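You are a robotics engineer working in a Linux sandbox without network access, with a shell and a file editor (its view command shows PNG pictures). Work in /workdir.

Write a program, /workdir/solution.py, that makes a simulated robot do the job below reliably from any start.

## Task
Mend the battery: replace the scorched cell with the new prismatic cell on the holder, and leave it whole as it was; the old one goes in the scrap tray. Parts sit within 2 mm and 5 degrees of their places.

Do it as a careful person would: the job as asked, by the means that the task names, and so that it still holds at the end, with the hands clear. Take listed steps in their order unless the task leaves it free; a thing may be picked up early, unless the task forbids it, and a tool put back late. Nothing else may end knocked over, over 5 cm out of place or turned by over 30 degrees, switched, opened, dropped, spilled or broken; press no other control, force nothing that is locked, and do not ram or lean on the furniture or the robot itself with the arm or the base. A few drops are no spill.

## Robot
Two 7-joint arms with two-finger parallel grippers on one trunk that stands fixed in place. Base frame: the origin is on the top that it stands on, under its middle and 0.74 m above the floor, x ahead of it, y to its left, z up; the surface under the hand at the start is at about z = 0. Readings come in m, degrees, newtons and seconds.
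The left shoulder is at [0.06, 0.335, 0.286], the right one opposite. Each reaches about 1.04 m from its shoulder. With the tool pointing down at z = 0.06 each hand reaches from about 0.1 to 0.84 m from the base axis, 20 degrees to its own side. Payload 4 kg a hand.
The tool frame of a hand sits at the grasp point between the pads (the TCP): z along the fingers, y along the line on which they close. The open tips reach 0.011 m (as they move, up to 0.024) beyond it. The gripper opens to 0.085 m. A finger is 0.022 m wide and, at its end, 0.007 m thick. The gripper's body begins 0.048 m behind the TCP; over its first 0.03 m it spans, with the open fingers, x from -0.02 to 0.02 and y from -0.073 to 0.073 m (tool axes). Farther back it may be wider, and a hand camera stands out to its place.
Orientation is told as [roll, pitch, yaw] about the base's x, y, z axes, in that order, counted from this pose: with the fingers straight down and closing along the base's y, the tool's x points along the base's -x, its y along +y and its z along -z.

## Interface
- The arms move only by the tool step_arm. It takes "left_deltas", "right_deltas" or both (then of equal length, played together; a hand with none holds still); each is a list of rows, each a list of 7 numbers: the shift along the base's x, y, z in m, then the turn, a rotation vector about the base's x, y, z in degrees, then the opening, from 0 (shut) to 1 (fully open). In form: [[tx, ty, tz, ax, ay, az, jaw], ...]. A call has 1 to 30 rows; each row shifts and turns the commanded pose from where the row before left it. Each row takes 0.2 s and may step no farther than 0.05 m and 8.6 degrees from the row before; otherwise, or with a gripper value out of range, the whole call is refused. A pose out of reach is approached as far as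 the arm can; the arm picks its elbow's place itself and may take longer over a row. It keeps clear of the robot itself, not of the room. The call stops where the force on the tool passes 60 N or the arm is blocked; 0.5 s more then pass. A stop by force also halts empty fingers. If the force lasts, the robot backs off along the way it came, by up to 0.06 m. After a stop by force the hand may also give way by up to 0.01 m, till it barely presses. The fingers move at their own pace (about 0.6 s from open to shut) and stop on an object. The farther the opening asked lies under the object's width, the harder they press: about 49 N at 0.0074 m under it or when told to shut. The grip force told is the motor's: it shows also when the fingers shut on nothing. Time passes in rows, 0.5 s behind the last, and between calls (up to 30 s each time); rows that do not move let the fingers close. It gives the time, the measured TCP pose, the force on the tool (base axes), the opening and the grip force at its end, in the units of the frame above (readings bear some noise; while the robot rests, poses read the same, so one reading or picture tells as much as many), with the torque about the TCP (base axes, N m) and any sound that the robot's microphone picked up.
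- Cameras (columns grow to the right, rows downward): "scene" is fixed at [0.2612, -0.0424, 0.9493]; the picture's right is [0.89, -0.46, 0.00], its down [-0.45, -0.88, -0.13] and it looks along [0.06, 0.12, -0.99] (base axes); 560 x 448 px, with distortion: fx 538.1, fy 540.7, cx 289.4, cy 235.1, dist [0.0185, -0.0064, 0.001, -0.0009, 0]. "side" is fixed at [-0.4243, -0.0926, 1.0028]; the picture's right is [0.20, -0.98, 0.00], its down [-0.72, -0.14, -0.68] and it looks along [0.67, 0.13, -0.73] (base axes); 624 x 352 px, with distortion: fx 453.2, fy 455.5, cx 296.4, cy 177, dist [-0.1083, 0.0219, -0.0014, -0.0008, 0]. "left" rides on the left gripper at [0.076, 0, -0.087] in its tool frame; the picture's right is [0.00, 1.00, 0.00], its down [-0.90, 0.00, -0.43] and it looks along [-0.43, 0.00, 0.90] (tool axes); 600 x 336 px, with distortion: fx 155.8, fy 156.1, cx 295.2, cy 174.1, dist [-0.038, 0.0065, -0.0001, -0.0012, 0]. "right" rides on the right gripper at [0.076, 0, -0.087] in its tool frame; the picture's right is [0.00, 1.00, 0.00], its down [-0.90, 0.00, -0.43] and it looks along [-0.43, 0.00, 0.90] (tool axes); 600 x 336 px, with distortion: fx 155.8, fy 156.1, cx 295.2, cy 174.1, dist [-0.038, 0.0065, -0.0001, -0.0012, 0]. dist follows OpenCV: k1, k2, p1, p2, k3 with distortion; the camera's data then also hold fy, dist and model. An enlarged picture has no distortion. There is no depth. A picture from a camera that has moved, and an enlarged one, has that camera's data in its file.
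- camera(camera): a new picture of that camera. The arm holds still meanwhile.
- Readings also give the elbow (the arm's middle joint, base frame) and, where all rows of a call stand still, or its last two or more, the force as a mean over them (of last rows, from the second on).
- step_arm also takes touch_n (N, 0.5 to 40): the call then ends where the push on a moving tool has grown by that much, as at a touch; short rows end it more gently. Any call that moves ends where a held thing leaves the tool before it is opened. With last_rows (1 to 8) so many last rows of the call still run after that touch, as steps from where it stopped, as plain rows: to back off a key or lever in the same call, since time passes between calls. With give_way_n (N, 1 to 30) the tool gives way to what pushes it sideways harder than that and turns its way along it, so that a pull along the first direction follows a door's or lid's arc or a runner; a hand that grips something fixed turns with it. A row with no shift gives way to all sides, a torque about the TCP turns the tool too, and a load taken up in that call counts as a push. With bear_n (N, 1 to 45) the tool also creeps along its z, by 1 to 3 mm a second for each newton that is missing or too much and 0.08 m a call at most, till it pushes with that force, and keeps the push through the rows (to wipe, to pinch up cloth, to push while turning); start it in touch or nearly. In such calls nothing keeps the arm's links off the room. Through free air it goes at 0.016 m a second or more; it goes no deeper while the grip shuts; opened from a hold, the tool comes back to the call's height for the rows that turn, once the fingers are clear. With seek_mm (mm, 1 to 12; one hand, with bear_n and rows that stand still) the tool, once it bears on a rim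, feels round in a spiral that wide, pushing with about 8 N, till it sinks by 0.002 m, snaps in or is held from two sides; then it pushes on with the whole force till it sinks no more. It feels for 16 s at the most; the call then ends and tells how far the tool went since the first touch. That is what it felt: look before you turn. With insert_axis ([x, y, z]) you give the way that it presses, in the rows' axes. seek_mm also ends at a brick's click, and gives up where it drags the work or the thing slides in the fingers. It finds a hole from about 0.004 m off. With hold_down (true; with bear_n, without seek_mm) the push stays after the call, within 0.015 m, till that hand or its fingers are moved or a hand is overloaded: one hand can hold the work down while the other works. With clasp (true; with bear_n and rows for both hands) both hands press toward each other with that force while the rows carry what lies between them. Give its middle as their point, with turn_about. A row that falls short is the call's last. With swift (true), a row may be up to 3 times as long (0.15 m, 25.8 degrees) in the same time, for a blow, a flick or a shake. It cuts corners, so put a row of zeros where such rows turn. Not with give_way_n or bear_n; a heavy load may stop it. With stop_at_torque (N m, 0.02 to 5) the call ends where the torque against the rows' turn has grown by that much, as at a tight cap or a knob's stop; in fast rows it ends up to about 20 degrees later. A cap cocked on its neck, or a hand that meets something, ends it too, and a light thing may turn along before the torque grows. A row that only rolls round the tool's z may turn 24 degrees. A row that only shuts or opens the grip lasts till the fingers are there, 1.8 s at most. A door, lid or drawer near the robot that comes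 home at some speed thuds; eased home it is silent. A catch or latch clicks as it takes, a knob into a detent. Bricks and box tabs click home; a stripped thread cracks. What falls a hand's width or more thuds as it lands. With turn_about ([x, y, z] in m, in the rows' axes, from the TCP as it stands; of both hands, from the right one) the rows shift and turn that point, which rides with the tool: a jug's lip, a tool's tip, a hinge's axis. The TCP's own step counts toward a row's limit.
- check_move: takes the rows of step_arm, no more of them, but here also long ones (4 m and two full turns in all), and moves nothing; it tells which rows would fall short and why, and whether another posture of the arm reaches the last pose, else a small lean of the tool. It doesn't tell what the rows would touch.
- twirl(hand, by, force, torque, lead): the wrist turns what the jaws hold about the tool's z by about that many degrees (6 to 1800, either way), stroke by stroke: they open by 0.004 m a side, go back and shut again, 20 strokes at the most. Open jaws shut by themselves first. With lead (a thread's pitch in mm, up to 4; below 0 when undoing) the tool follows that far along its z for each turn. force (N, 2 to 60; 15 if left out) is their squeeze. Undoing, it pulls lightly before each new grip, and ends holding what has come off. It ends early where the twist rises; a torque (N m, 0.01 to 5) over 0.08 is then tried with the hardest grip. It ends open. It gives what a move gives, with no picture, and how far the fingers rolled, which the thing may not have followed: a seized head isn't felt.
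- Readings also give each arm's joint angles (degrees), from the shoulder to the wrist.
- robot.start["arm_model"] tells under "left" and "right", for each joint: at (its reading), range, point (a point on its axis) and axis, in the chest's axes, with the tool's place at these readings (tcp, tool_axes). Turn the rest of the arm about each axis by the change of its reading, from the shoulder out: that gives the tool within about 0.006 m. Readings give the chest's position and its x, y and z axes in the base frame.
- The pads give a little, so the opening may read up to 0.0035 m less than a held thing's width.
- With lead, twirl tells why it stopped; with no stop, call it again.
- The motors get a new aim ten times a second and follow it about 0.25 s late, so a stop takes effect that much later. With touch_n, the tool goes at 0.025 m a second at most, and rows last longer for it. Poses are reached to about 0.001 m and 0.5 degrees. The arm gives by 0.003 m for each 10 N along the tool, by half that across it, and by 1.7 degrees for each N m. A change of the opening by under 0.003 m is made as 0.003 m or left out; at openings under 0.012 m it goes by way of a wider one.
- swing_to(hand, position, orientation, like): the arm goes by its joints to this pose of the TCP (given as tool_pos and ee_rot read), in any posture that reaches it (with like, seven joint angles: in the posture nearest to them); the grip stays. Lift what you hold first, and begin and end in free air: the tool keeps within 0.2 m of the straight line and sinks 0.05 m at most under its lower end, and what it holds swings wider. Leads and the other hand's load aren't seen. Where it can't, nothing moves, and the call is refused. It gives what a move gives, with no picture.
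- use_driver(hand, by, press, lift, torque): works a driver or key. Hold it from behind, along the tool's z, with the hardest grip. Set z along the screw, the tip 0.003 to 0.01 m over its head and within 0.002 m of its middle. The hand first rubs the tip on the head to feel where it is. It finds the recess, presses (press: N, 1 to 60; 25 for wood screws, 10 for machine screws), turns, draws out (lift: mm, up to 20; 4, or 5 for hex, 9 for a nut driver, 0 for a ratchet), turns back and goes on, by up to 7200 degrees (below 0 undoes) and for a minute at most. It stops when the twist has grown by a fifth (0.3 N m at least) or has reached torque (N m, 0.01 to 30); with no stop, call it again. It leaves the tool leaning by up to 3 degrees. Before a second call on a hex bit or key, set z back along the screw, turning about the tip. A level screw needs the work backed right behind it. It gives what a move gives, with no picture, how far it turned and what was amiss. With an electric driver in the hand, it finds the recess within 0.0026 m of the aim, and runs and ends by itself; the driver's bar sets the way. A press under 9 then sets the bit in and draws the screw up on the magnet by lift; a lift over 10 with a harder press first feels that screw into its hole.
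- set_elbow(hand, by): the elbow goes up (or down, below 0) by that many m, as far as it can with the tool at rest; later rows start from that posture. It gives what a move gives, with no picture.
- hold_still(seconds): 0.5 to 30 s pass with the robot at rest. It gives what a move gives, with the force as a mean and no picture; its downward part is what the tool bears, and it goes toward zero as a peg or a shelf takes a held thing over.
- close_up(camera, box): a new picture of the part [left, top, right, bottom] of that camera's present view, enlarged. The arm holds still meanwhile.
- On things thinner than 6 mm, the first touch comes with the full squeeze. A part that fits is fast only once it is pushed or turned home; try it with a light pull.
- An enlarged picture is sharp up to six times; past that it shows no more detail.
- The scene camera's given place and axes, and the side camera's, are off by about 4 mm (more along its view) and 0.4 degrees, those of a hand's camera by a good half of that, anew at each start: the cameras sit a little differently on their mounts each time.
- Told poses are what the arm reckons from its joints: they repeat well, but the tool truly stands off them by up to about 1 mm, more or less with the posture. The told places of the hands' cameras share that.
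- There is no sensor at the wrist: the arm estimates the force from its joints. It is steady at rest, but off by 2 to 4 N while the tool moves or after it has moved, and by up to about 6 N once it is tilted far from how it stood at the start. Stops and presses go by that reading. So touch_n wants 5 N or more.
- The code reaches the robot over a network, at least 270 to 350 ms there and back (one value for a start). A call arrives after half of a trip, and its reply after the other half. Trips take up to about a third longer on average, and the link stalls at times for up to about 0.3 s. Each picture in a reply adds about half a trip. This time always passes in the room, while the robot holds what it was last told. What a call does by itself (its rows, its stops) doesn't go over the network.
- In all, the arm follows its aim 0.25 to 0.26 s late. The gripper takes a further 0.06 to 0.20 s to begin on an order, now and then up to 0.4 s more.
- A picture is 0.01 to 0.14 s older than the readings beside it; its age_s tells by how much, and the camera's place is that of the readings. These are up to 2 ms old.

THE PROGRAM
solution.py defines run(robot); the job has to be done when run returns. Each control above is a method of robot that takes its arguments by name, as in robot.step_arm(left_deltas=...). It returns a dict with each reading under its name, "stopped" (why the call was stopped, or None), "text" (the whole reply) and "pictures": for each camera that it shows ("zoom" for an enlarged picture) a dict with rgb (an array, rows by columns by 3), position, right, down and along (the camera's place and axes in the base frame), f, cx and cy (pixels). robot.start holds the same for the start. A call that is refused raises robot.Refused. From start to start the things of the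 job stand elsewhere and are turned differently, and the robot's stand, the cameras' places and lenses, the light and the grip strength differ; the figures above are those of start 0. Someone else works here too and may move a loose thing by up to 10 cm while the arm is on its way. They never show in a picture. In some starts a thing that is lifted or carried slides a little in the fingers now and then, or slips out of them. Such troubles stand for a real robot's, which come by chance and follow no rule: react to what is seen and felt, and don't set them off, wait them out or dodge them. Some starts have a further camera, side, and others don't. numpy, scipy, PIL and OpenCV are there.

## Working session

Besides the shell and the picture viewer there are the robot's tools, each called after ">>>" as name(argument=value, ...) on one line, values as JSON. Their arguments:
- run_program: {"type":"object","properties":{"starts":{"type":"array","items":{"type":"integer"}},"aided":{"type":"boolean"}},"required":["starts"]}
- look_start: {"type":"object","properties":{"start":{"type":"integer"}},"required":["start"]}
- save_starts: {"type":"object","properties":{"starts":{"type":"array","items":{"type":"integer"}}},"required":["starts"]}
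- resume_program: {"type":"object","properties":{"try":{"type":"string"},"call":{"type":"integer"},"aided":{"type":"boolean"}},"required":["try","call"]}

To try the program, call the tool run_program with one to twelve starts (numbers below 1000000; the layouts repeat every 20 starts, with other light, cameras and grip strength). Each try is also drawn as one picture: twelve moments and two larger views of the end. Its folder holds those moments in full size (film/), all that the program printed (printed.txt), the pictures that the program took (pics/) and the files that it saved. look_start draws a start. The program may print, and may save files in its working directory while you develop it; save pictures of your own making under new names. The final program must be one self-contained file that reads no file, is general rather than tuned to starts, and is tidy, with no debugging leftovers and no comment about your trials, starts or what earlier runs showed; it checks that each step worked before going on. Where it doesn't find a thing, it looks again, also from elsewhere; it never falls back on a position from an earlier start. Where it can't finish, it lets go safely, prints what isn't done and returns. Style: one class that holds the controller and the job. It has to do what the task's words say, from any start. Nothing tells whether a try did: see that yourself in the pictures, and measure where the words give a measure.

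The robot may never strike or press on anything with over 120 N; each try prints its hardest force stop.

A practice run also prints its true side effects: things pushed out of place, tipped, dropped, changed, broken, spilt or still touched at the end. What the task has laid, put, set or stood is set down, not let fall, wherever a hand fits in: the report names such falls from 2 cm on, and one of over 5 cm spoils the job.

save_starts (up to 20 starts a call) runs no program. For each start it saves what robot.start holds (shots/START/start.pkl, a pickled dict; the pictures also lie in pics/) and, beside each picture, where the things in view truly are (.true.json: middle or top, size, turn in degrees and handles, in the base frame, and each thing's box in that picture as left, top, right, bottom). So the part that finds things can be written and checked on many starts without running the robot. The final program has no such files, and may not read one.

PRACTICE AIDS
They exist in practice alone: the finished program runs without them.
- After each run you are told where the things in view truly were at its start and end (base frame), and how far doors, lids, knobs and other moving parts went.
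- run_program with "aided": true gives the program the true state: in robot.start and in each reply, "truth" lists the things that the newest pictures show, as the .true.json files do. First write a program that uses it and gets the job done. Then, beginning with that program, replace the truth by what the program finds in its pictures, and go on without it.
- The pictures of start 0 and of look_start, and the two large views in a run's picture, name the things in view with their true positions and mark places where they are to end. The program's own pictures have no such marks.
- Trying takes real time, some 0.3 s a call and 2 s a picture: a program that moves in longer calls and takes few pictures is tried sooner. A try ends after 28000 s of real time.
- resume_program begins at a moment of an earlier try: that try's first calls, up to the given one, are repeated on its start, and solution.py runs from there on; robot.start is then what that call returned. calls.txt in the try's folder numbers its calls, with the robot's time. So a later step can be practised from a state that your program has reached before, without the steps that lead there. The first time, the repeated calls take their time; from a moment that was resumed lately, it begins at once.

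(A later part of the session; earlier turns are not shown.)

View /workdir/v/scene0.png

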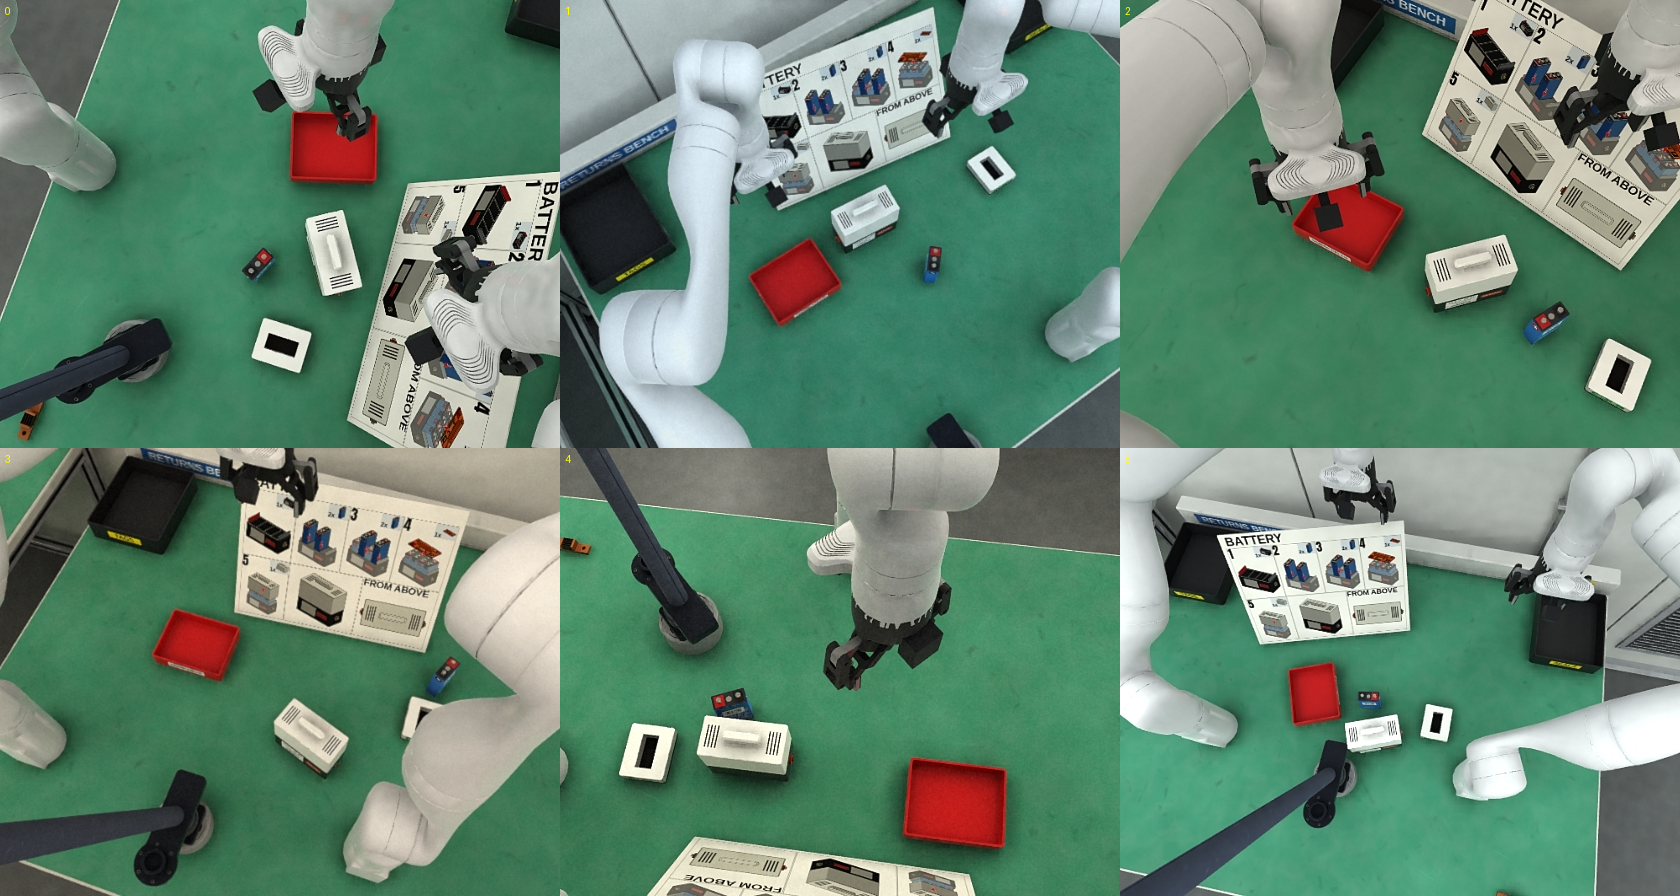

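View /workdir/v/scene1.png

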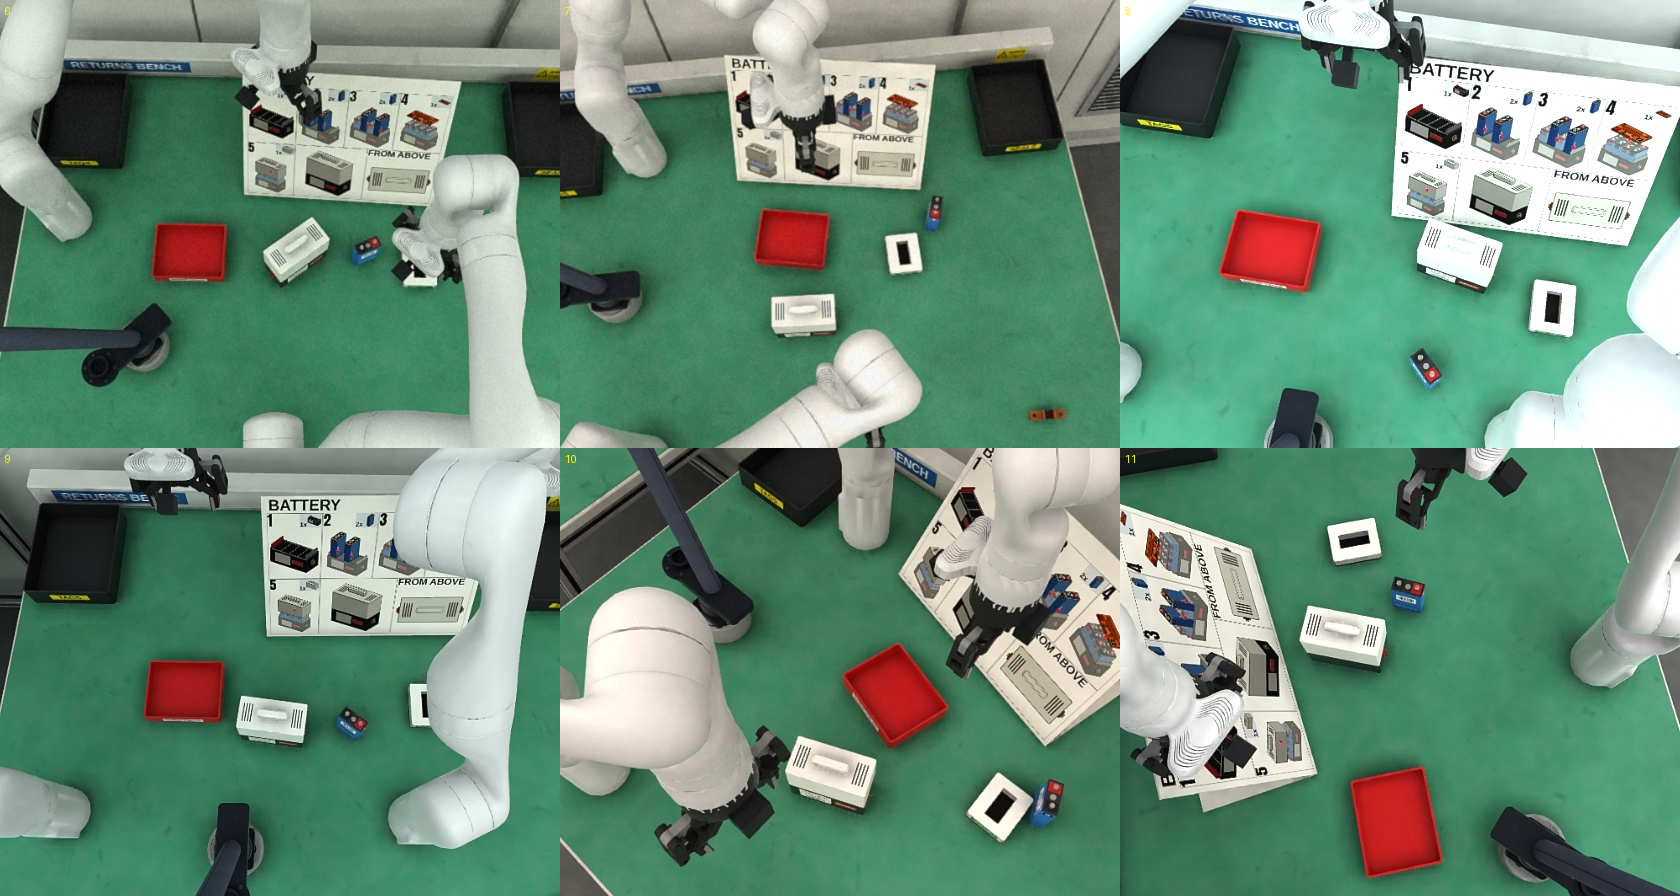

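View /workdir/v/scene2.png

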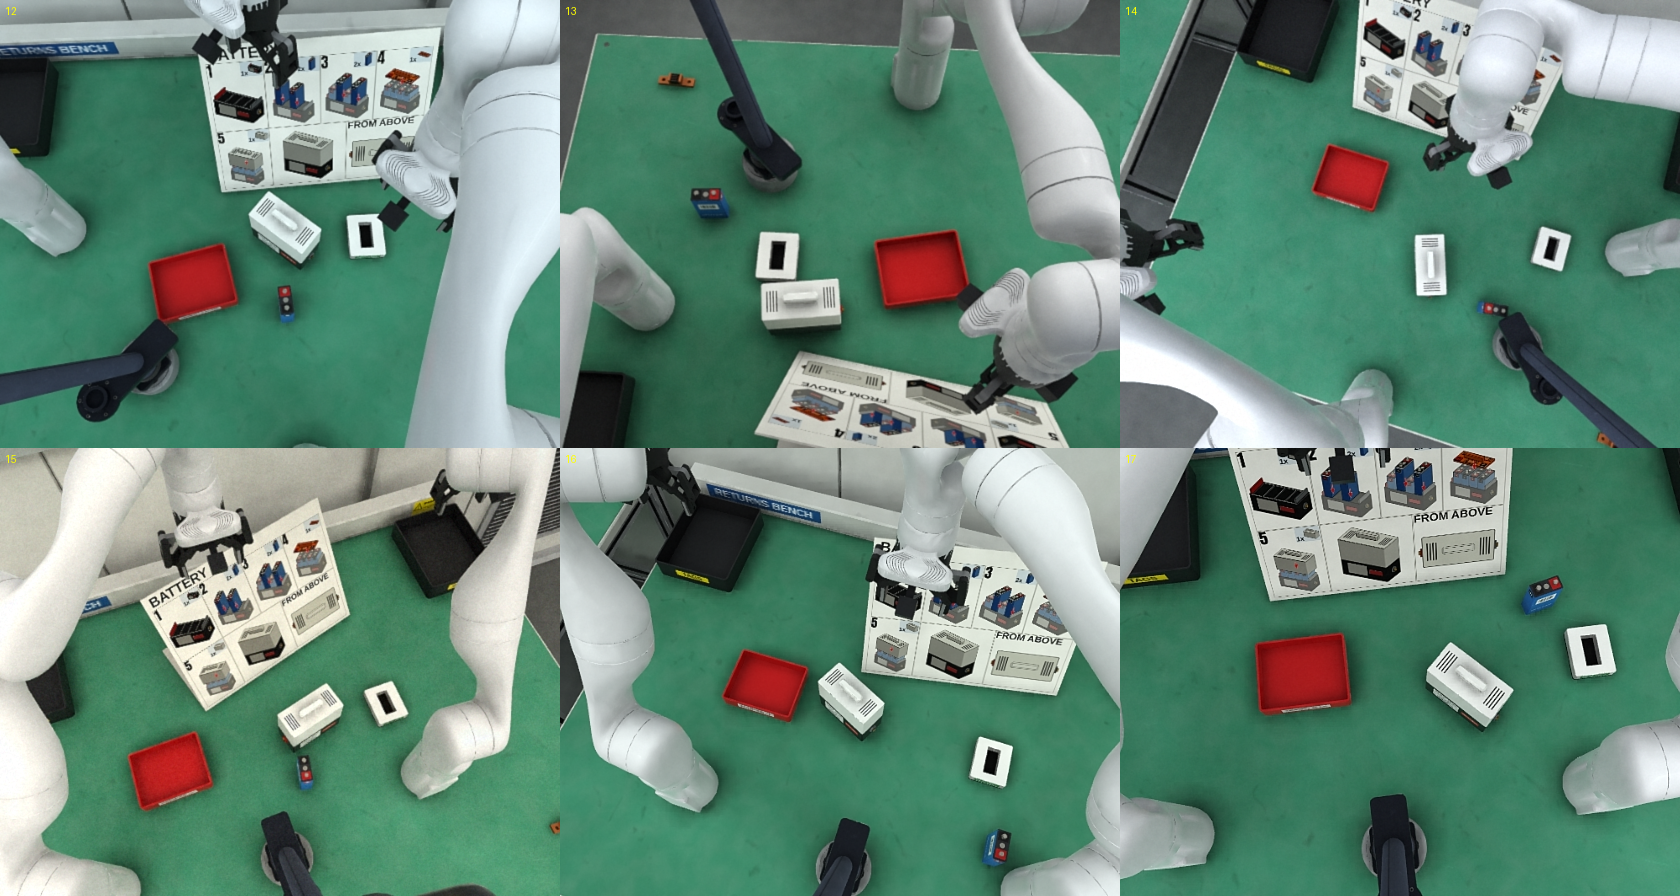

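```bash
cd /workdir; cat > solution.py <<'EOF'
import numpy as np
def run(robot):
    print([m for m in dir(robot) if not m.startswith('_')])
    for box in ([270,55,420,175],[410,55,560,175],[270,140,420,260],[390,140,540,260],[285,205,395,300],[270,330,345,400],[395,265,475,345]):
        r=robot.close_up(camera='scene',box=box)
        print(r['text'], {k:(v if k!='rgb' else v.shape) for k,v in r['pictures']['zoom'].items()})
    print(r.get('truth'))
EOF
```

```text
(no output)
```

>>> run_program(starts=[8], aided=true)

```text
start 8: the program ran to its end; ended at 4 s after 7 calls; force stops 0; side effects: none; picture: runs/002_start8/film.png
truly, at the start (base frame, m): battery case middle [0.328, -0.199, 0.031], turned -101.0 degrees; prismatic cell middle [0.141, -0.175, 0.044], turned -45.0 degrees; battery case lid middle [0.328, -0.199, 0.087], turned -101.0 degrees; scrap tray top [0.3, 0.12, 0.004], turned -90.0 degrees; leaflet middle [0.505, -0.279, 0.133], turned -88.0 degrees; holder middle [0.28, -0.37, 0.011], turned -90.0 degrees; scrap tray middle [0.3, 0.12, 0.015], turned -90.0 degrees; seal bin middle [0.61, -0.68, 0.025], turned -90.0 degrees
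truly, at the end (base frame, m): battery case middle [0.328, -0.199, 0.031], turned -101.0 degrees; prismatic cell middle [0.141, -0.175, 0.044], turned -45.0 degrees; battery case lid middle [0.328, -0.199, 0.087], turned -101.0 degrees; scrap tray top [0.3, 0.12, 0.004], turned -90.0 degrees; leaflet middle [0.505, -0.279, 0.133], turned -88.0 degrees; holder middle [0.28, -0.37, 0.011], turned -90.0 degrees; scrap tray middle [0.3, 0.12, 0.015], turned -90.0 degrees; seal bin middle [0.61, -0.68, 0.025], turned -90.0 degrees
ht': array([ 0.1696, -0.9855,  0.    ]), 'down': array([-0.9268, -0.1595, -0.34  ]), 'along': array([ 0.3351,  0.0577, -0.9404]), 'f': 2237.5, 'cx': 72.8, 'cy': 352.9, 'age_s': 0.093, 'rgb': (445, 560, 3)}
3.73 times; it has an f, cx and cy of its own {'position': array([ 0.0154, -0.1708,  1.0049]), 'right': array([ 0.1696, -0.9855,  0.    ]), 'down': array([-0.9268, -0.1595, -0.34  ]), 'along': array([ 0.3351,  0.0577, -0.9404]), 'f': 2239.0, 'cx': -374.2, 'cy': 352.9, 'age_s': 0.08, 'rgb': (445, 560, 3)}
4.71 times; it has an f, cx and cy of its own {'position': array([ 0.0154, -0.1708,  1.0049]), 'right': array([ 0.1696, -0.9855,  0.    ]), 'down': array([-0.9268, -0.1595, -0.34  ]), 'along': array([ 0.3351,  0.0577, -0.9404]), 'f': 2828.0, 'cx': 41.6, 'cy': 141.2, 'age_s': 0.111, 'rgb': (445, 560, 3)}
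6.42 times; it has an f, cx and cy of its own {'position': array([ 0.0154, -0.1708,  1.0049]), 'right': array([ 0.1696, -0.9855,  0.    ]), 'down': array([-0.9268, -0.1595, -0.34  ]), 'along': array([ 0.3351,  0.0577, -0.9404]), 'f': 3851.4, 'cx': 163.6, 'cy': -605.7, 'age_s': 0.098, 'rgb': (445, 560, 3)}
5.60 times; it has an f, cx and cy of its own {'position': array([ 0.0154, -0.1708,  1.0049]), 'right': array([ 0.1696, -0.9855,  0.    ]), 'down': array([-0.9268, -0.1595, -0.34  ]), 'along': array([ 0.3351,  0.0577, -0.9404]), 'f': 3360.9, 'cx': -534.6, 'cy': -166.1, 'age_s': 0.086, 'rgb': (445, 560, 3)}
[{'name': 'battery case', 'centre': [0.328, -0.199, 0.031], 'size': [0.13, 0.06, 0.062], 'yaw': -101.0, 'tilt': 0, 'foot_top_z': [0.0, 0.062]}, {'name': 'prismatic cell', 'centre': [0.141, -0.175, 0.044], 'size': [0.024, 0.052, 0.088], 'yaw': -45.0, 'tilt': 0, 'foot_top_z': [0.0, 0.088]}, {'name': 'battery case lid', 'centre': [0.328, -0.199, 0.087], 'size': [0.124, 0.06, 0.077], 'yaw': -101.0, 'tilt': 0, 'foot_top_z': [0.048, 0.125]}, {'name': 'scrap tray', 'top': [0.3, 0.12, 0.004], 'size': [0.14, 0.11], 'yaw': -90.0}, {'name': 'leaflet', 'centre': [0.505, -0.279, 0.133], 'size': [0.42, 0.193, 0.265], 'yaw': -88.0, 'tilt': 0, 'foot_top_z': [0.0, 0.265]}, {'name': 'holder', 'centre': [0.28, -0.37, 0.011], 'size': [0.07, 0.086, 0.022], 'yaw': -90.0, 'tilt': 0, 'foot_top_z': [0.0, 0.022]}, {'name': 'scrap tray', 'centre': [0.3, 0.12, 0.015], 'size': [0.15, 0.12, 0.03], 'yaw': -90.0, 'tilt': 0, 'foot_top_z': [0.0, 0.03]}, {'name': 'seal bin', 'centre': [0.61, -0.68, 0.025], 'size': [0.18, 0.22, 0.05], 'yaw': -90.0, 'tilt': 0, 'foot_top_z': [0.0, 0.05]}]
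```

```bash
cd /workdir; ls -R runs/002_start8; head -c 900 runs/002_start8/printed.txt; cat runs/002_start8/calls.txt; cat > mont.py <<'EOF'
import sys
from PIL import Image, ImageDraw
def mont(files,out,cols=3,scale=1.0):
    ims=[Image.open(f).convert('RGB') for f in files]
    if scale!=1: ims=[i.resize((int(i.width*scale),int(i.height*scale)),Image.LANCZOS) for i in ims]
    w=max(i.width for i in ims);h=max(i.height for i in ims)
    rows=(len(ims)+cols-1)//cols
    M=Image.new('RGB',(w*cols,h*rows))
    for k,(i,f) in enumerate(zip(ims,files)):
        ImageDraw.Draw(i).text((3,3),f.split('/')[-1],fill=(255,255,0))
        M.paste(i,((k%cols)*w,(k//cols)*h))
    M.save(out)
if __name__=='__main__':
    mont(sys.argv[4:],sys.argv[1],int(sys.argv[2]),float(sys.argv[3]))
EOF
python3 mont.py v/a.png 3 1 runs/002_start8/pics/*zoom*.png
```

```text
runs/002_start8:
calls.txt
film
film.png
pics
printed.txt
solution.py

runs/002_start8/film:
00_0s.png
01_0s.png
02_0s.png
03_0s.png
04_0s.png
05_0s.png
06_4s.png
07_4s.png
08_4s.png
09_4s.png
10_4s.png
11_4s.png

runs/002_start8/pics:
000_left.json
000_left.png
000_right.json
000_right.png
000_scene.json
000_scene.png
000_side.json
000_side.png
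001_zoom.json
001_zoom.png
002_zoom.json
002_zoom.png
003_zoom.json
003_zoom.png
004_zoom.json
004_zoom.png
005_zoom.json
005_zoom.png
006_zoom.json
006_zoom.png
007_zoom.json
007_zoom.png
['Refused', 'start']
3.73 times; it has an f, cx and cy of its own {'position': array([ 0.0154, -0.1708,  1.0049]), 'right': array([ 0.1696, -0.9855,  0.    ]), 'down': array([-0.9268, -0.1595, -0.34  ]), 'along': array([ 0.3351,  0.0577, -0.9404]), 'f': 2240.6, 'cx': 72.5, 'cy': 668.6, 'age_s': 0.108, 'rgb': (445, 560, 3)}
3.73 times; it has an f, cx and cy of its own {'position': array([ 0.0154, -0.1708,  1.0049]), 'right': array([ 0.1696, -0.9855,  0.    ]), 'down': array([-0.9268, -0.1595, -0.34  ]), 'along': array([ 0.3351,  0.0577, -0.9404]), 'f': 2240.6, 'cx': -449.1, 'cy': 668.6, 'age_s': 0.095, 'rgb': (445, 560, 3)}
3.73 times; it has an f, cx and cy of its own {'position': array([ 0.0154, -0.1708,  1.0049]), 'right': array([ 0.1696, -0.9855,  0.    ]), 'down': array([-0.9268, -0.1595, -0.34  ]), 'along': array([ 0.3351,  0.0577, -0.9404]), 'f': 2237.5, 'cx': 72.8, 'cy': 352.9, 1 0.2 s close_up
2 0.7 s close_up
3 1.3 s close_up
4 1.8 s close_up
5 2.3 s close_up
6 2.8 s close_up
7 3.4 s close_up
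```

View /workdir/v/a.png

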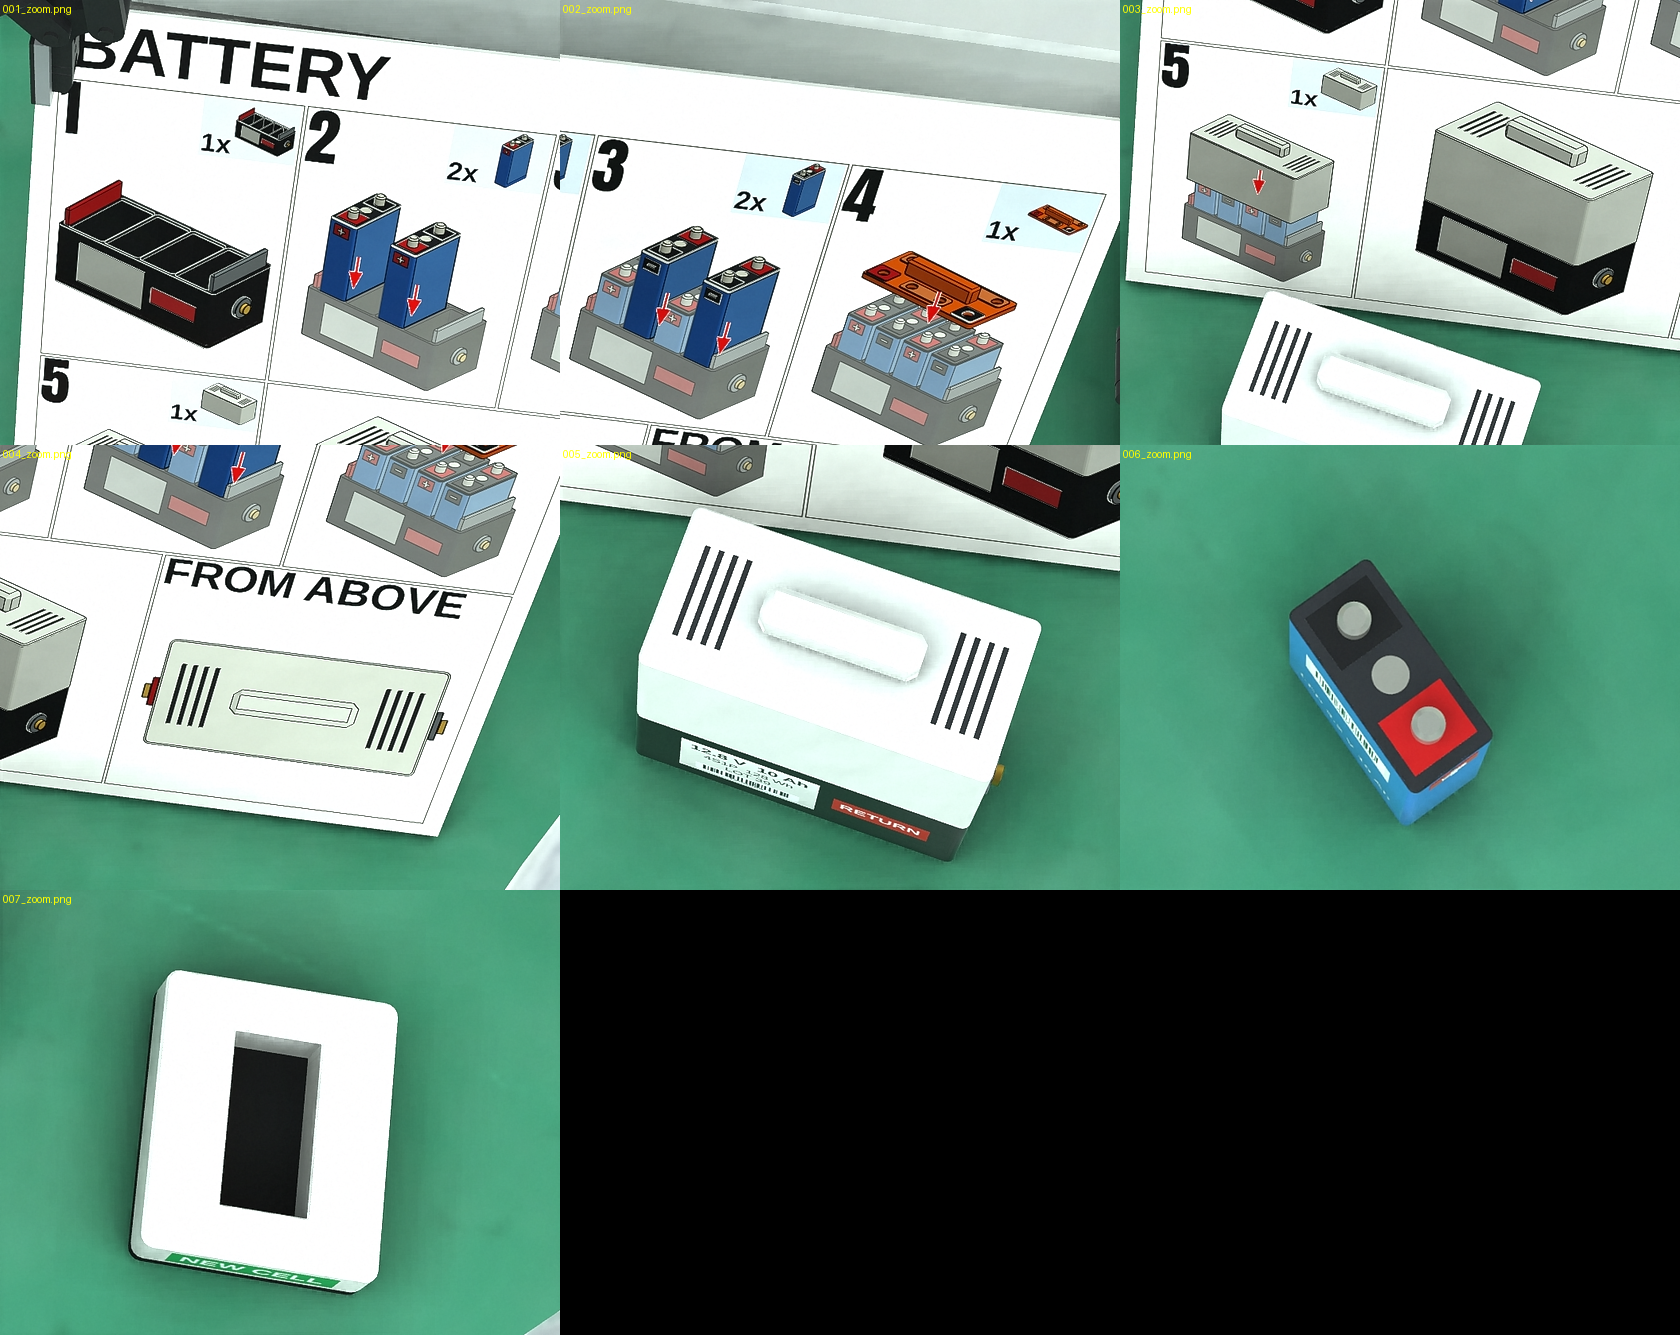

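```bash
cd /workdir; cat > devlib.py <<'EOF'
import numpy as np, json, pickle
from scipy.spatial.transform import Rotation as Rot
R0=np.diag([-1.,1.,-1.])
def down(yaw,pitch=0): return Rot.from_euler('z',yaw,degrees=True).as_matrix()@Rot.from_euler('y',pitch,degrees=True).as_matrix()@R0
class D:
    def __init__(s,robot):
        s.r=robot; s.last=dict(robot.start); s.jaw={'left':1.,'right':1.}; s.truth=robot.start.get('truth')
        for h in s.jaw:
            if s.last.get(h+'_finger_force',0)>5: s.jaw[h]=0.
    def up(s,r):
        s.last.update(r)
        if r.get('truth'): s.truth=r['truth']
        return r
    def pos(s,h): return np.array(s.last[h+'_tool_pos'])
    def rot(s,h): return Rot.from_euler('xyz',s.last[h+'_ee_rot'],degrees=True).as_matrix()@R0
    def thing(s,n): return [t for t in s.truth if t['name']==n and 'centre' in t][0]
    def show(s,h,tag=''):
        l=s.last; print(tag,'t',l['clock'],h,l[h+'_tool_pos'],l[h+'_ee_rot'],'F',l[h+'_force'],'T',l[h+'_torque'],'op',l[h+'_opening'],l[h+'_finger_force'],'q',l[h+'_joint angles'],'stop',l['stopped'],l.get('sound'))
    def go(s,h,p=None,R=None,jaw=None,step=0.04,tag='',**kw):
        p=s.pos(h) if p is None else np.array(p,float); R=s.rot(h) if R is None else R
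        if jaw is not None: s.jaw[h]=jaw
        d=p-s.pos(h); w=Rot.from_matrix(R@s.rot(h).T).as_rotvec(degrees=True)
        n=max(1,int(np.ceil(max(np.linalg.norm(d)/step,np.linalg.norm(w)/8))))
        rows=[[*map(float,d/n),*map(float,w/n),s.jaw[h]]]*n
        while rows:
            r=s.up(s.r.step_arm(**{h+'_deltas':rows[:30]},**kw)); rows=rows[30:]
            if r['stopped']: break
        s.show(h,tag); return r
    def grip(s,h,jaw):
        s.jaw[h]=jaw
        r=s.up(s.r.step_arm(**{h+'_deltas':[[0,0,0,0,0,0,jaw]]*2})); s.show(h,'grip'); return r
    def cam(s,c): return s.up(s.r.camera(camera=c))
    def zoom(s,c,box): return s.up(s.r.close_up(camera=c,box=[int(b) for b in box]))
    def zoom_at(s,c,P,half):
        if c in('left','right'):
            R=s.rot(c); o=s.pos(c)+R@np.array([.076,0,-.087]); A=R@np.array([[0,1,0],[-.902,0,-.431],[-.431,0,.902]]).T
            f,cx,cy,W,H=155.8,295.2,174.1,600,336
        else:
            k=s.fixed[c]; o=k['position']; A=np.array([k['right'],k['down'],k['along']]).T; f,cx,cy=k['f'],k['cx'],k['cy']; H,W=k['rgb'].shape[:2]
        v=A.T@(np.array(P)-o); u=(cx+f*v[0]/v[2],cy+f*v[1]/v[2]); hw=f*half/v[2]; hh=hw*H/W
        return s.zoom(c,[max(0,u[0]-hw),max(0,u[1]-hh),min(W,u[0]+hw),min(H,u[1]+hh)])
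    def dump(s):
        for t in s.truth: print('   ',{k:v for k,v in t.items() if k!='box'})
EOF
cat > e.py <<'EOF'
def run(robot):
    d=D(robot); d.fixed=robot.start['pictures']
    c=d.thing('battery case'); C=np.array(c['centre']); yaw=c['yaw']; h='right'
    r=d.go('left',d.pos('left')+[-.05,.15,.05])
    print(r['text'],list(r.keys()),list(r['pictures']))
    d.go(h,[C[0],C[1],.27],down(yaw))
    d.go(h,[C[0],C[1],.18],down(yaw),jaw=.5)
    d.cam(h); d.zoom_at(h,[C[0],C[1],.11],.11)
    d.go(h,[C[0],C[1],.134],down(yaw))
    d.grip(h,0.)
    d.grip(h,0.4)
    d.go(h,[C[0],C[1],.11],down(yaw),touch_n=6,step=.002)
    d.go(h,d.pos(h)+[0,0,.004],down(yaw))
    d.grip(h,0.)
    d.cam(h)
    for i in range(6):
        r=d.go(h,d.pos(h)+[0,0,.003],down(yaw))
    print(r['text'])
    d.go(h,d.pos(h)+[0,0,.1],down(yaw),step=.01)
    d.up(robot.hold_still(seconds=1)); d.show(h)
    d.cam(h); d.zoom_at('scene',C+[0,0,.06],.14);d.dump(); d.zoom_at('side',C+[0,0,.06],.2); d.dump()
EOF
cat devlib.py e.py > solution.py
```

```text
(no output)
```

>>> run_program(starts=[2], aided=true)

```text
start 2: the program ran to its end; ended at 31 s after 23 calls; force stops 0; side effects: rm lid is still touched; picture: runs/003_start2/film.png
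truly, at the start (base frame, m): battery case middle [0.348, 0.0, 0.031], turned -91.0 degrees; prismatic cell middle [0.247, -0.091, 0.044], turned -164.0 degrees; battery case lid middle [0.348, 0.0, 0.087], turned -91.0 degrees; scrap tray top [0.509, 0.156, 0.004], turned -135.0 degrees; leaflet middle [0.53, -0.213, 0.133], turned -145.0 degrees; scrap tray middle [0.509, 0.156, 0.015], turned -135.0 degrees; holder middle [0.148, -0.177, 0.011], turned -135.0 degrees
truly, at the end (base frame, m): battery case middle [0.348, 0.0, 0.149], turned -91.0 degrees; prismatic cell middle [0.247, -0.091, 0.044], turned -164.0 degrees; battery case lid middle [0.348, 0.0, 0.204], turned -91.0 degrees; scrap tray top [0.509, 0.156, 0.004], turned -135.0 degrees; leaflet middle [0.53, -0.213, 0.133], turned -145.0 degrees; scrap tray middle [0.509, 0.156, 0.015], turned -135.0 degrees; holder middle [0.148, -0.177, 0.011], turned -135.0 degrees
, 53.0, 24.9]
right_elbow: [0.2429, -0.23, 0.6509]
right joints allow a turn about the tool's z of: [270.0, -190.0]
chest position: [0.0002, -0.0, 0.2858]
chest axes: [[1.0, 0.0, -0.0001], [0.0, 1.0, 0.0], [0.0001, 0.0, 1.0]]
 t 27.7 right [0.3481, -0.0002, 0.2544] [-0.2, 0.0, -90.7] F [0.8, 0.0, -13.7] T [0.07, 0.12, -0.13] op 0.0141 45.4 q [28.2, 23.3, -29.5, 90.6, 11.9, 69.4, 29.5] stop None None
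 t 29.6 right [0.3479, -0.0002, 0.2539] [-0.2, -0.1, -90.7] F [1.1, -0.2, -13.1] T [0.08, 0.17, -0.13] op 0.0141 45.5 q [28.2, 23.3, -29.5, 90.6, 11.9, 69.4, 29.5] stop None None
    {'name': 'battery case', 'centre': [0.348, 0.0, 0.149], 'size': [0.13, 0.06, 0.062], 'yaw': -91.0, 'tilt': 0, 'foot_top_z': [0.117, 0.18]}
    {'name': 'prismatic cell', 'centre': [0.247, -0.091, 0.044], 'size': [0.024, 0.052, 0.088], 'yaw': -164.0, 'tilt': 0, 'foot_top_z': [0.0, 0.088]}
    {'name': 'battery case lid', 'centre': [0.348, 0.0, 0.204], 'size': [0.124, 0.06, 0.077], 'yaw': -91.0, 'tilt': 0, 'foot_top_z': [0.165, 0.243]}
    {'name': 'scrap tray', 'top': [0.509, 0.156, 0.004], 'size': [0.14, 0.11], 'yaw': -135.0}
    {'name': 'leaflet', 'centre': [0.53, -0.213, 0.133], 'size': [0.42, 0.193, 0.265], 'yaw': -145.0, 'tilt': 0, 'foot_top_z': [0.0, 0.265]}
    {'name': 'scrap tray', 'centre': [0.509, 0.156, 0.015], 'size': [0.15, 0.12, 0.03], 'yaw': -135.0, 'tilt': 0, 'foot_top_z': [0.0, 0.03]}
    {'name': 'holder', 'centre': [0.148, -0.177, 0.011], 'size': [0.07, 0.086, 0.022], 'yaw': -135.0, 'tilt': 0, 'foot_top_z': [0.0, 0.022]}
    {'name': 'battery case', 'centre': [0.348, 0.0, 0.149], 'size': [0.13, 0.06, 0.062], 'yaw': -91.0, 'tilt': 0, 'foot_top_z': [0.117, 0.18]}
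    {'name': 'prismatic cell', 'centre': [0.247, -0.091, 0.044], 'size': [0.024, 0.052, 0.088], 'yaw': -164.0, 'tilt': 0, 'foot_top_z': [0.0, 0.088]}
    {'name': 'battery case lid', 'centre': [0.348, 0.0, 0.204], 'size': [0.124, 0.06, 0.077], 'yaw': -91.0, 'tilt': 0, 'foot_top_z': [0.165, 0.243]}
    {'name': 'scrap tray', 'top': [0.509, 0.156, 0.004], 'size': [0.14, 0.11], 'yaw': -135.0}
    {'name': 'leaflet', 'centre': [0.53, -0.213, 0.133], 'size': [0.42, 0.193, 0.265], 'yaw': -145.0, 'tilt': 0, 'foot_top_z': [0.0, 0.265]}
    {'name': 'scrap tray', 'centre': [0.509, 0.156, 0.015], 'size': [0.15, 0.12, 0.03], 'yaw': -135.0, 'tilt': 0, 'foot_top_z': [0.0, 0.03]}
    {'name': 'holder', 'centre': [0.148, -0.177, 0.011], 'size': [0.07, 0.086, 0.022], 'yaw': -135.0, 'tilt': 0, 'foot_top_z': [0.0, 0.022]}
```

```bash
cd /workdir; cat runs/003_start2/printed.txt | cut -c1-330 | head -80; ls runs/003_start2/pics/*.png | tr '\n' ' '
```

```text
 t 2.3 left [0.3726, 0.3318, 0.3263] [0.0, -0.1, 0.1] F [0.5, -0.5, -0.2] T [0.08, -0.19, -0.21] op 0.0852 0.1 q [-63.1, 5.4, -66.8, 100.8, 5.1, 77.0, 175.2] stop None None
clock: 2.3
left_tool_pos: [0.3726, 0.3318, 0.3263]
left_ee_rot: [0.0, -0.1, 0.1]
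left_force: [0.5, -0.5, -0.2]
left_torque: [0.08, -0.19, -0.21]
left_opening: 0.0852
left_finger_force: 0.1
left_joint angles: [-63.1, 5.4, -66.8, 100.8, 5.1, 77.0, 175.2]
left_elbow: [0.0671, 0.364, 0.7051]
right_tool_pos: [0.4208, -0.1854, 0.2707]
right_ee_rot: [0.0, 0.0, 0.0]
right_force: [0.1, 0.0, 0.1]
right_torque: [-0.01, 0.01, 0.0]
right_opening: 0.0852
right_finger_force: 0.1
right_joint angles: [-14.4, 19.4, -48.2, 97.1, 15.3, 70.4, 142.6]
right_elbow: [0.189, -0.3711, 0.6841]
left joints allow a turn about the tool's z of: [70.0, -350.0]
chest position: [0.0002, -0.0, 0.2858]
chest axes: [[1.0, 0.0, 0.0], [0.0, 1.0, 0.0], [0.0, 0.0, 1.0]] ['stopped', 'text', 'clock', 'left_tool_pos', 'left_ee_rot', 'left_force', 'left_torque', 'left_opening', 'left_finger_force', 'left_joint angles', 'left_elbow', 'right_tool_pos', 'right_ee_rot', 'right_force', 'right_torque', 'right_opening', 'right_finger_force', 
 t 5.7 right [0.3476, 0.0004, 0.2694] [0.0, -0.2, -91.1] F [0.9, 0.0, -2.5] T [0.15, 0.1, -0.06] op 0.0852 0.1 q [28.4, 22.6, -29.6, 88.6, 11.6, 72.0, 29.2] stop None None
 t 7.2 right [0.3477, 0.0005, 0.18] [0.0, 0.2, -90.9] F [0.7, 1.3, 0.1] T [-0.15, 0.14, -0.08] op 0.0429 0.1 q [29.5, 28.0, -27.8, 98.6, 15.0, 57.0, 26.3] stop None None
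 t 9.7 right [0.3478, -0.0003, 0.1334] [0.0, 0.2, -90.9] F [-0.1, 0.5, 0.1] T [-0.03, -0.12, -0.02] op 0.0429 0.0 q [30.8, 31.9, -26.1, 102.4, 17.6, 49.7, 24.2] stop None None
grip t 11.3 right [0.3482, -0.0, 0.1342] [0.0, 0.2, -90.9] F [0.4, 0.4, 0.2] T [0.01, -0.15, 0.01] op 0.0141 45.4 q [30.8, 31.8, -26.1, 102.4, 17.6, 49.7, 24.2] stop None None
grip t 13.2 right [0.3482, -0.0, 0.1341] [0.0, 0.2, -90.9] F [-0.4, 0.4, 0.1] T [0.01, -0.16, 0.0] op 0.0339 0.1 q [30.8, 31.8, -26.1, 102.4, 17.6, 49.6, 24.2] stop None None
 t 14.9 right [0.3481, -0.0001, 0.1322] [0.0, 0.2, -90.9] F [-0.4, -0.3, -1.2] T [0.06, -0.16, 0.02] op 0.0339 0.8 q [30.8, 32.0, -26.0, 102.5, 17.7, 49.4, 24.1] stop stopped in row 4 (right hand): the force on the tool changed by as much as was asked; the commanded pose now lies on the row's line, as far along as the tool got N
 t 16.0 right [0.3479, 0.0001, 0.1364] [-0.1, -0.2, -90.9] F [1.3, 0.6, -1.3] T [-0.02, 0.11, -0.07] op 0.0339 0.0 q [31.0, 31.9, -26.1, 101.7, 17.5, 50.7, 24.2] stop None None
grip t 17.6 right [0.3481, 0.0001, 0.1362] [-0.1, -0.3, -90.9] F [1.8, 0.4, -1.3] T [0.01, 0.16, -0.06] op 0.0141 46.1 q [31.0, 31.9, -26.1, 101.7, 17.5, 50.7, 24.2] stop None None
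 t 19.3 right [0.3478, -0.0007, 0.1362] [-0.1, -0.2, -91.3] F [1.5, 0.3, -8.3] T [-0.12, 0.18, -0.03] op 0.0141 46.3 q [31.0, 31.8, -26.0, 101.9, 17.4, 50.6, 23.9] stop None None
 t 20.4 right [0.3477, -0.001, 0.1386] [-0.1, 0.2, -90.9] F [0.3, 0.9, -11.9] T [-0.05, -0.01, -0.04] op 0.0141 46.3 q [30.5, 31.4, -26.4, 102.2, 17.2, 50.3, 24.5] stop None None
 t 21.5 right [0.348, -0.0005, 0.1415] [0.4, 0.0, -90.8] F [1.8, 0.0, -12.0] T [0.05, 0.24, -0.04] op 0.0141 46.1 q [30.9, 31.0, -26.2, 102.0, 17.5, 50.8, 24.1] stop None None
 t 22.6 right [0.3479, 0.0001, 0.148] [0.0, 0.1, -91.1] F [0.4, 0.2, -12.8] T [-0.07, 0.02, -0.08] op 0.0141 45.8 q [30.5, 30.7, -26.6, 101.1, 16.7, 52.1, 24.6] stop None None
 t 23.7 right [0.3483, -0.0003, 0.151] [0.0, 0.1, -91.2] F [1.2, 0.6, -14.0] T [-0.15, 0.13, -0.11] op 0.0141 45.9 q [30.3, 30.4, -26.7, 101.0, 16.6, 52.4, 24.8] stop None None
 t 24.8 right [0.3478, -0.0003, 0.154] [-0.1, 0.1, -91.2] F [0.5, 1.0, -14.7] T [-0.25, 0.04, -0.16] op 0.0141 45.8 q [30.3, 30.1, -26.8, 100.8, 16.3, 53.0, 24.9] stop None None
clock: 24.8
left_tool_pos: [0.3727, 0.3315, 0.3262]
left_ee_rot: [0.0, 0.0, 0.0]
left_force: [0.5, -0.5, -0.3]
left_torque: [0.07, -0.18, -0.2]
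left_opening: 0.0852
left_finger_force: 0.0
left_joint angles: [-62.8, 5.5, -66.7, 100.8, 5.2, 77.1, 175.0]
left_elbow: [0.068, 0.365, 0.7049]
right_tool_pos: [0.3478, -0.0003, 0.154]
right_ee_rot: [-0.1, 0.1, -91.2]
right_force: [0.5, 1.0, -14.7]
right_torque: [-0.25, 0.04, -0.16]
right_opening: 0.0141
right_finger_force: 45.8
right_joint angles: [30.3, 30.1, -26.8, 100.8, 16.3, 53.0, 24.9]
right_elbow: [0.2429, -0.23, 0.6509]
right joints allow a turn about the tool's z of: [270.0, -190.0]
chest position: [0.0002, -0.0, 0.2858]
chest axes: [[1.0, 0.0, -0.0001], [0.0, 1.0, 0.0], [0.0001, 0.0, 1.0]]
 t 27.7 right [0.3481, -0.0002, 0.2544] [-0.2, 0.0, -90.7] F [0.8, 0.0, -13.7] T [0.07, 0.12, -0.13] op 0.0141 45.4 q [28.2, 23.3, -29.5, 90.6, 11.9, 69.4, 29.5] stop None None
 t 29.6 right [0.3479, -0.0002, 0.2539] [-0.2, -0.1, -90.7] F [1.1, -0.2, -13.1] T [0.08, 0.17, -0.13] op 0.0141 45.5 q [28.2, 23.3, -29.5, 90.6, 11.9, 69.4, 29.5] stop None None
    {'name': 'battery case', 'centre': [0.348, 0.0, 0.149], 'size': [0.13, 0.06, 0.062], 'yaw': -91.0, 'tilt': 0, 'foot_top_z': [0.117, 0.18]}
    {'name': 'prismatic cell', 'centre': [0.247, -0.091, 0.044], 'size': [0.024, 0.052, 0.088], 'yaw': -164.0, 'tilt': 0, 'foot_top_z': [0.0, 0.088]}
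    {'name': 'battery case lid', 'centre': [0.348, 0.0, 0.204], 'size': [0.124, 0.06, 0.077], 'yaw': -91.0, 'tilt': 0, 'foot_top_z': [0.165, 0.243]}
    {'name': 'scrap tray', 'top': [0.509, 0.156, 0.004], 'size': [0.14, 0.11], 'yaw': -135.0}
    {'name': 'leaflet', 'centre': [0.53, -0.213, 0.133], 'size': [0.42, 0.193, 0.265], 'yaw': -145.0, 'tilt': 0, 'foot_top_z': [0.0, 0.265]}
    {'name': 'scrap tray', 'centre': [0.509, 0.156, 0.015], 'size': [0.15, 0.12, 0.03], 'yaw': -135.0, 'tilt': 0, 'foot_top_z': [0.0, 0.03]}
    {'name': 'holder', 'centre': [0.148, -0.177, 0.011], 'size': [0.07, 0.086, 0.022], 'yaw': -135.0, 'tilt': 0, 'foot_top_z': [0.0, 0.022]}
    {'name': 'battery case', 'centre': [0.348, 0.0, 0.149], 'size': [0.13, 0.06, 0.062], 'yaw': -91.0, 'tilt': 0, 'foot_top_z': [0.117, 0.18]}
    {'name': 'prismatic cell', 'centre': [0.247, -0.091, 0.044], 'size': [0.024, 0.052, 0.088], 'yaw': -164.0, 'tilt': 0, 'foot_top_z': [0.0, 0.088]}
    {'name': 'battery case lid', 'centre': [0.348, 0.0, 0.204], 'size': [0.124, 0.06, 0.077], 'yaw': -91.0, 'tilt': 0, 'foot_top_z': [0.165, 0.243]}
    {'name': 'scrap tray', 'top': [0.509, 0.156, 0.004], 'size': [0.14, 0.11], 'yaw': -135.0}
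    {'name': 'leaflet', 'centre': [0.53, -0.213, 0.133], 'size': [0.42, 0.193, 0.265], 'yaw': -145.0, 'tilt': 0, 'foot_top_z': [0.0, 0.265]}
    {'name': 'scrap tray', 'centre': [0.509, 0.156, 0.015], 'size': [0.15, 0.12, 0.03], 'yaw': -135.0, 'tilt': 0, 'foot_top_z': [0.0, 0.03]}
    {'name': 'holder', 'centre': [0.148, -0.177, 0.011], 'size': [0.07, 0.086, 0.022], 'yaw': -135.0, 'tilt': 0, 'foot_top_z': [0.0, 0.022]}
runs/003_start2/pics/000_left.png runs/003_start2/pics/000_right.png runs/003_start2/pics/000_scene.png runs/003_start2/pics/000_side.png runs/003_start2/pics/005_right.png runs/003_start2/pics/006_zoom.png runs/003_start2/pics/015_right.png runs/003_start2/pics/026_right.png runs/003_start2/pics/027_zoom.png runs/003_start2/pics/028_zoom.png 
```

```bash
cd /workdir; P=runs/003_start2/pics; python3 mont.py v/a.png 3 1 $P/005_right.png $P/006_zoom.png $P/015_right.png $P/026_right.png $P/027_zoom.png $P/028_zoom.png
```

```text
(no output)
```

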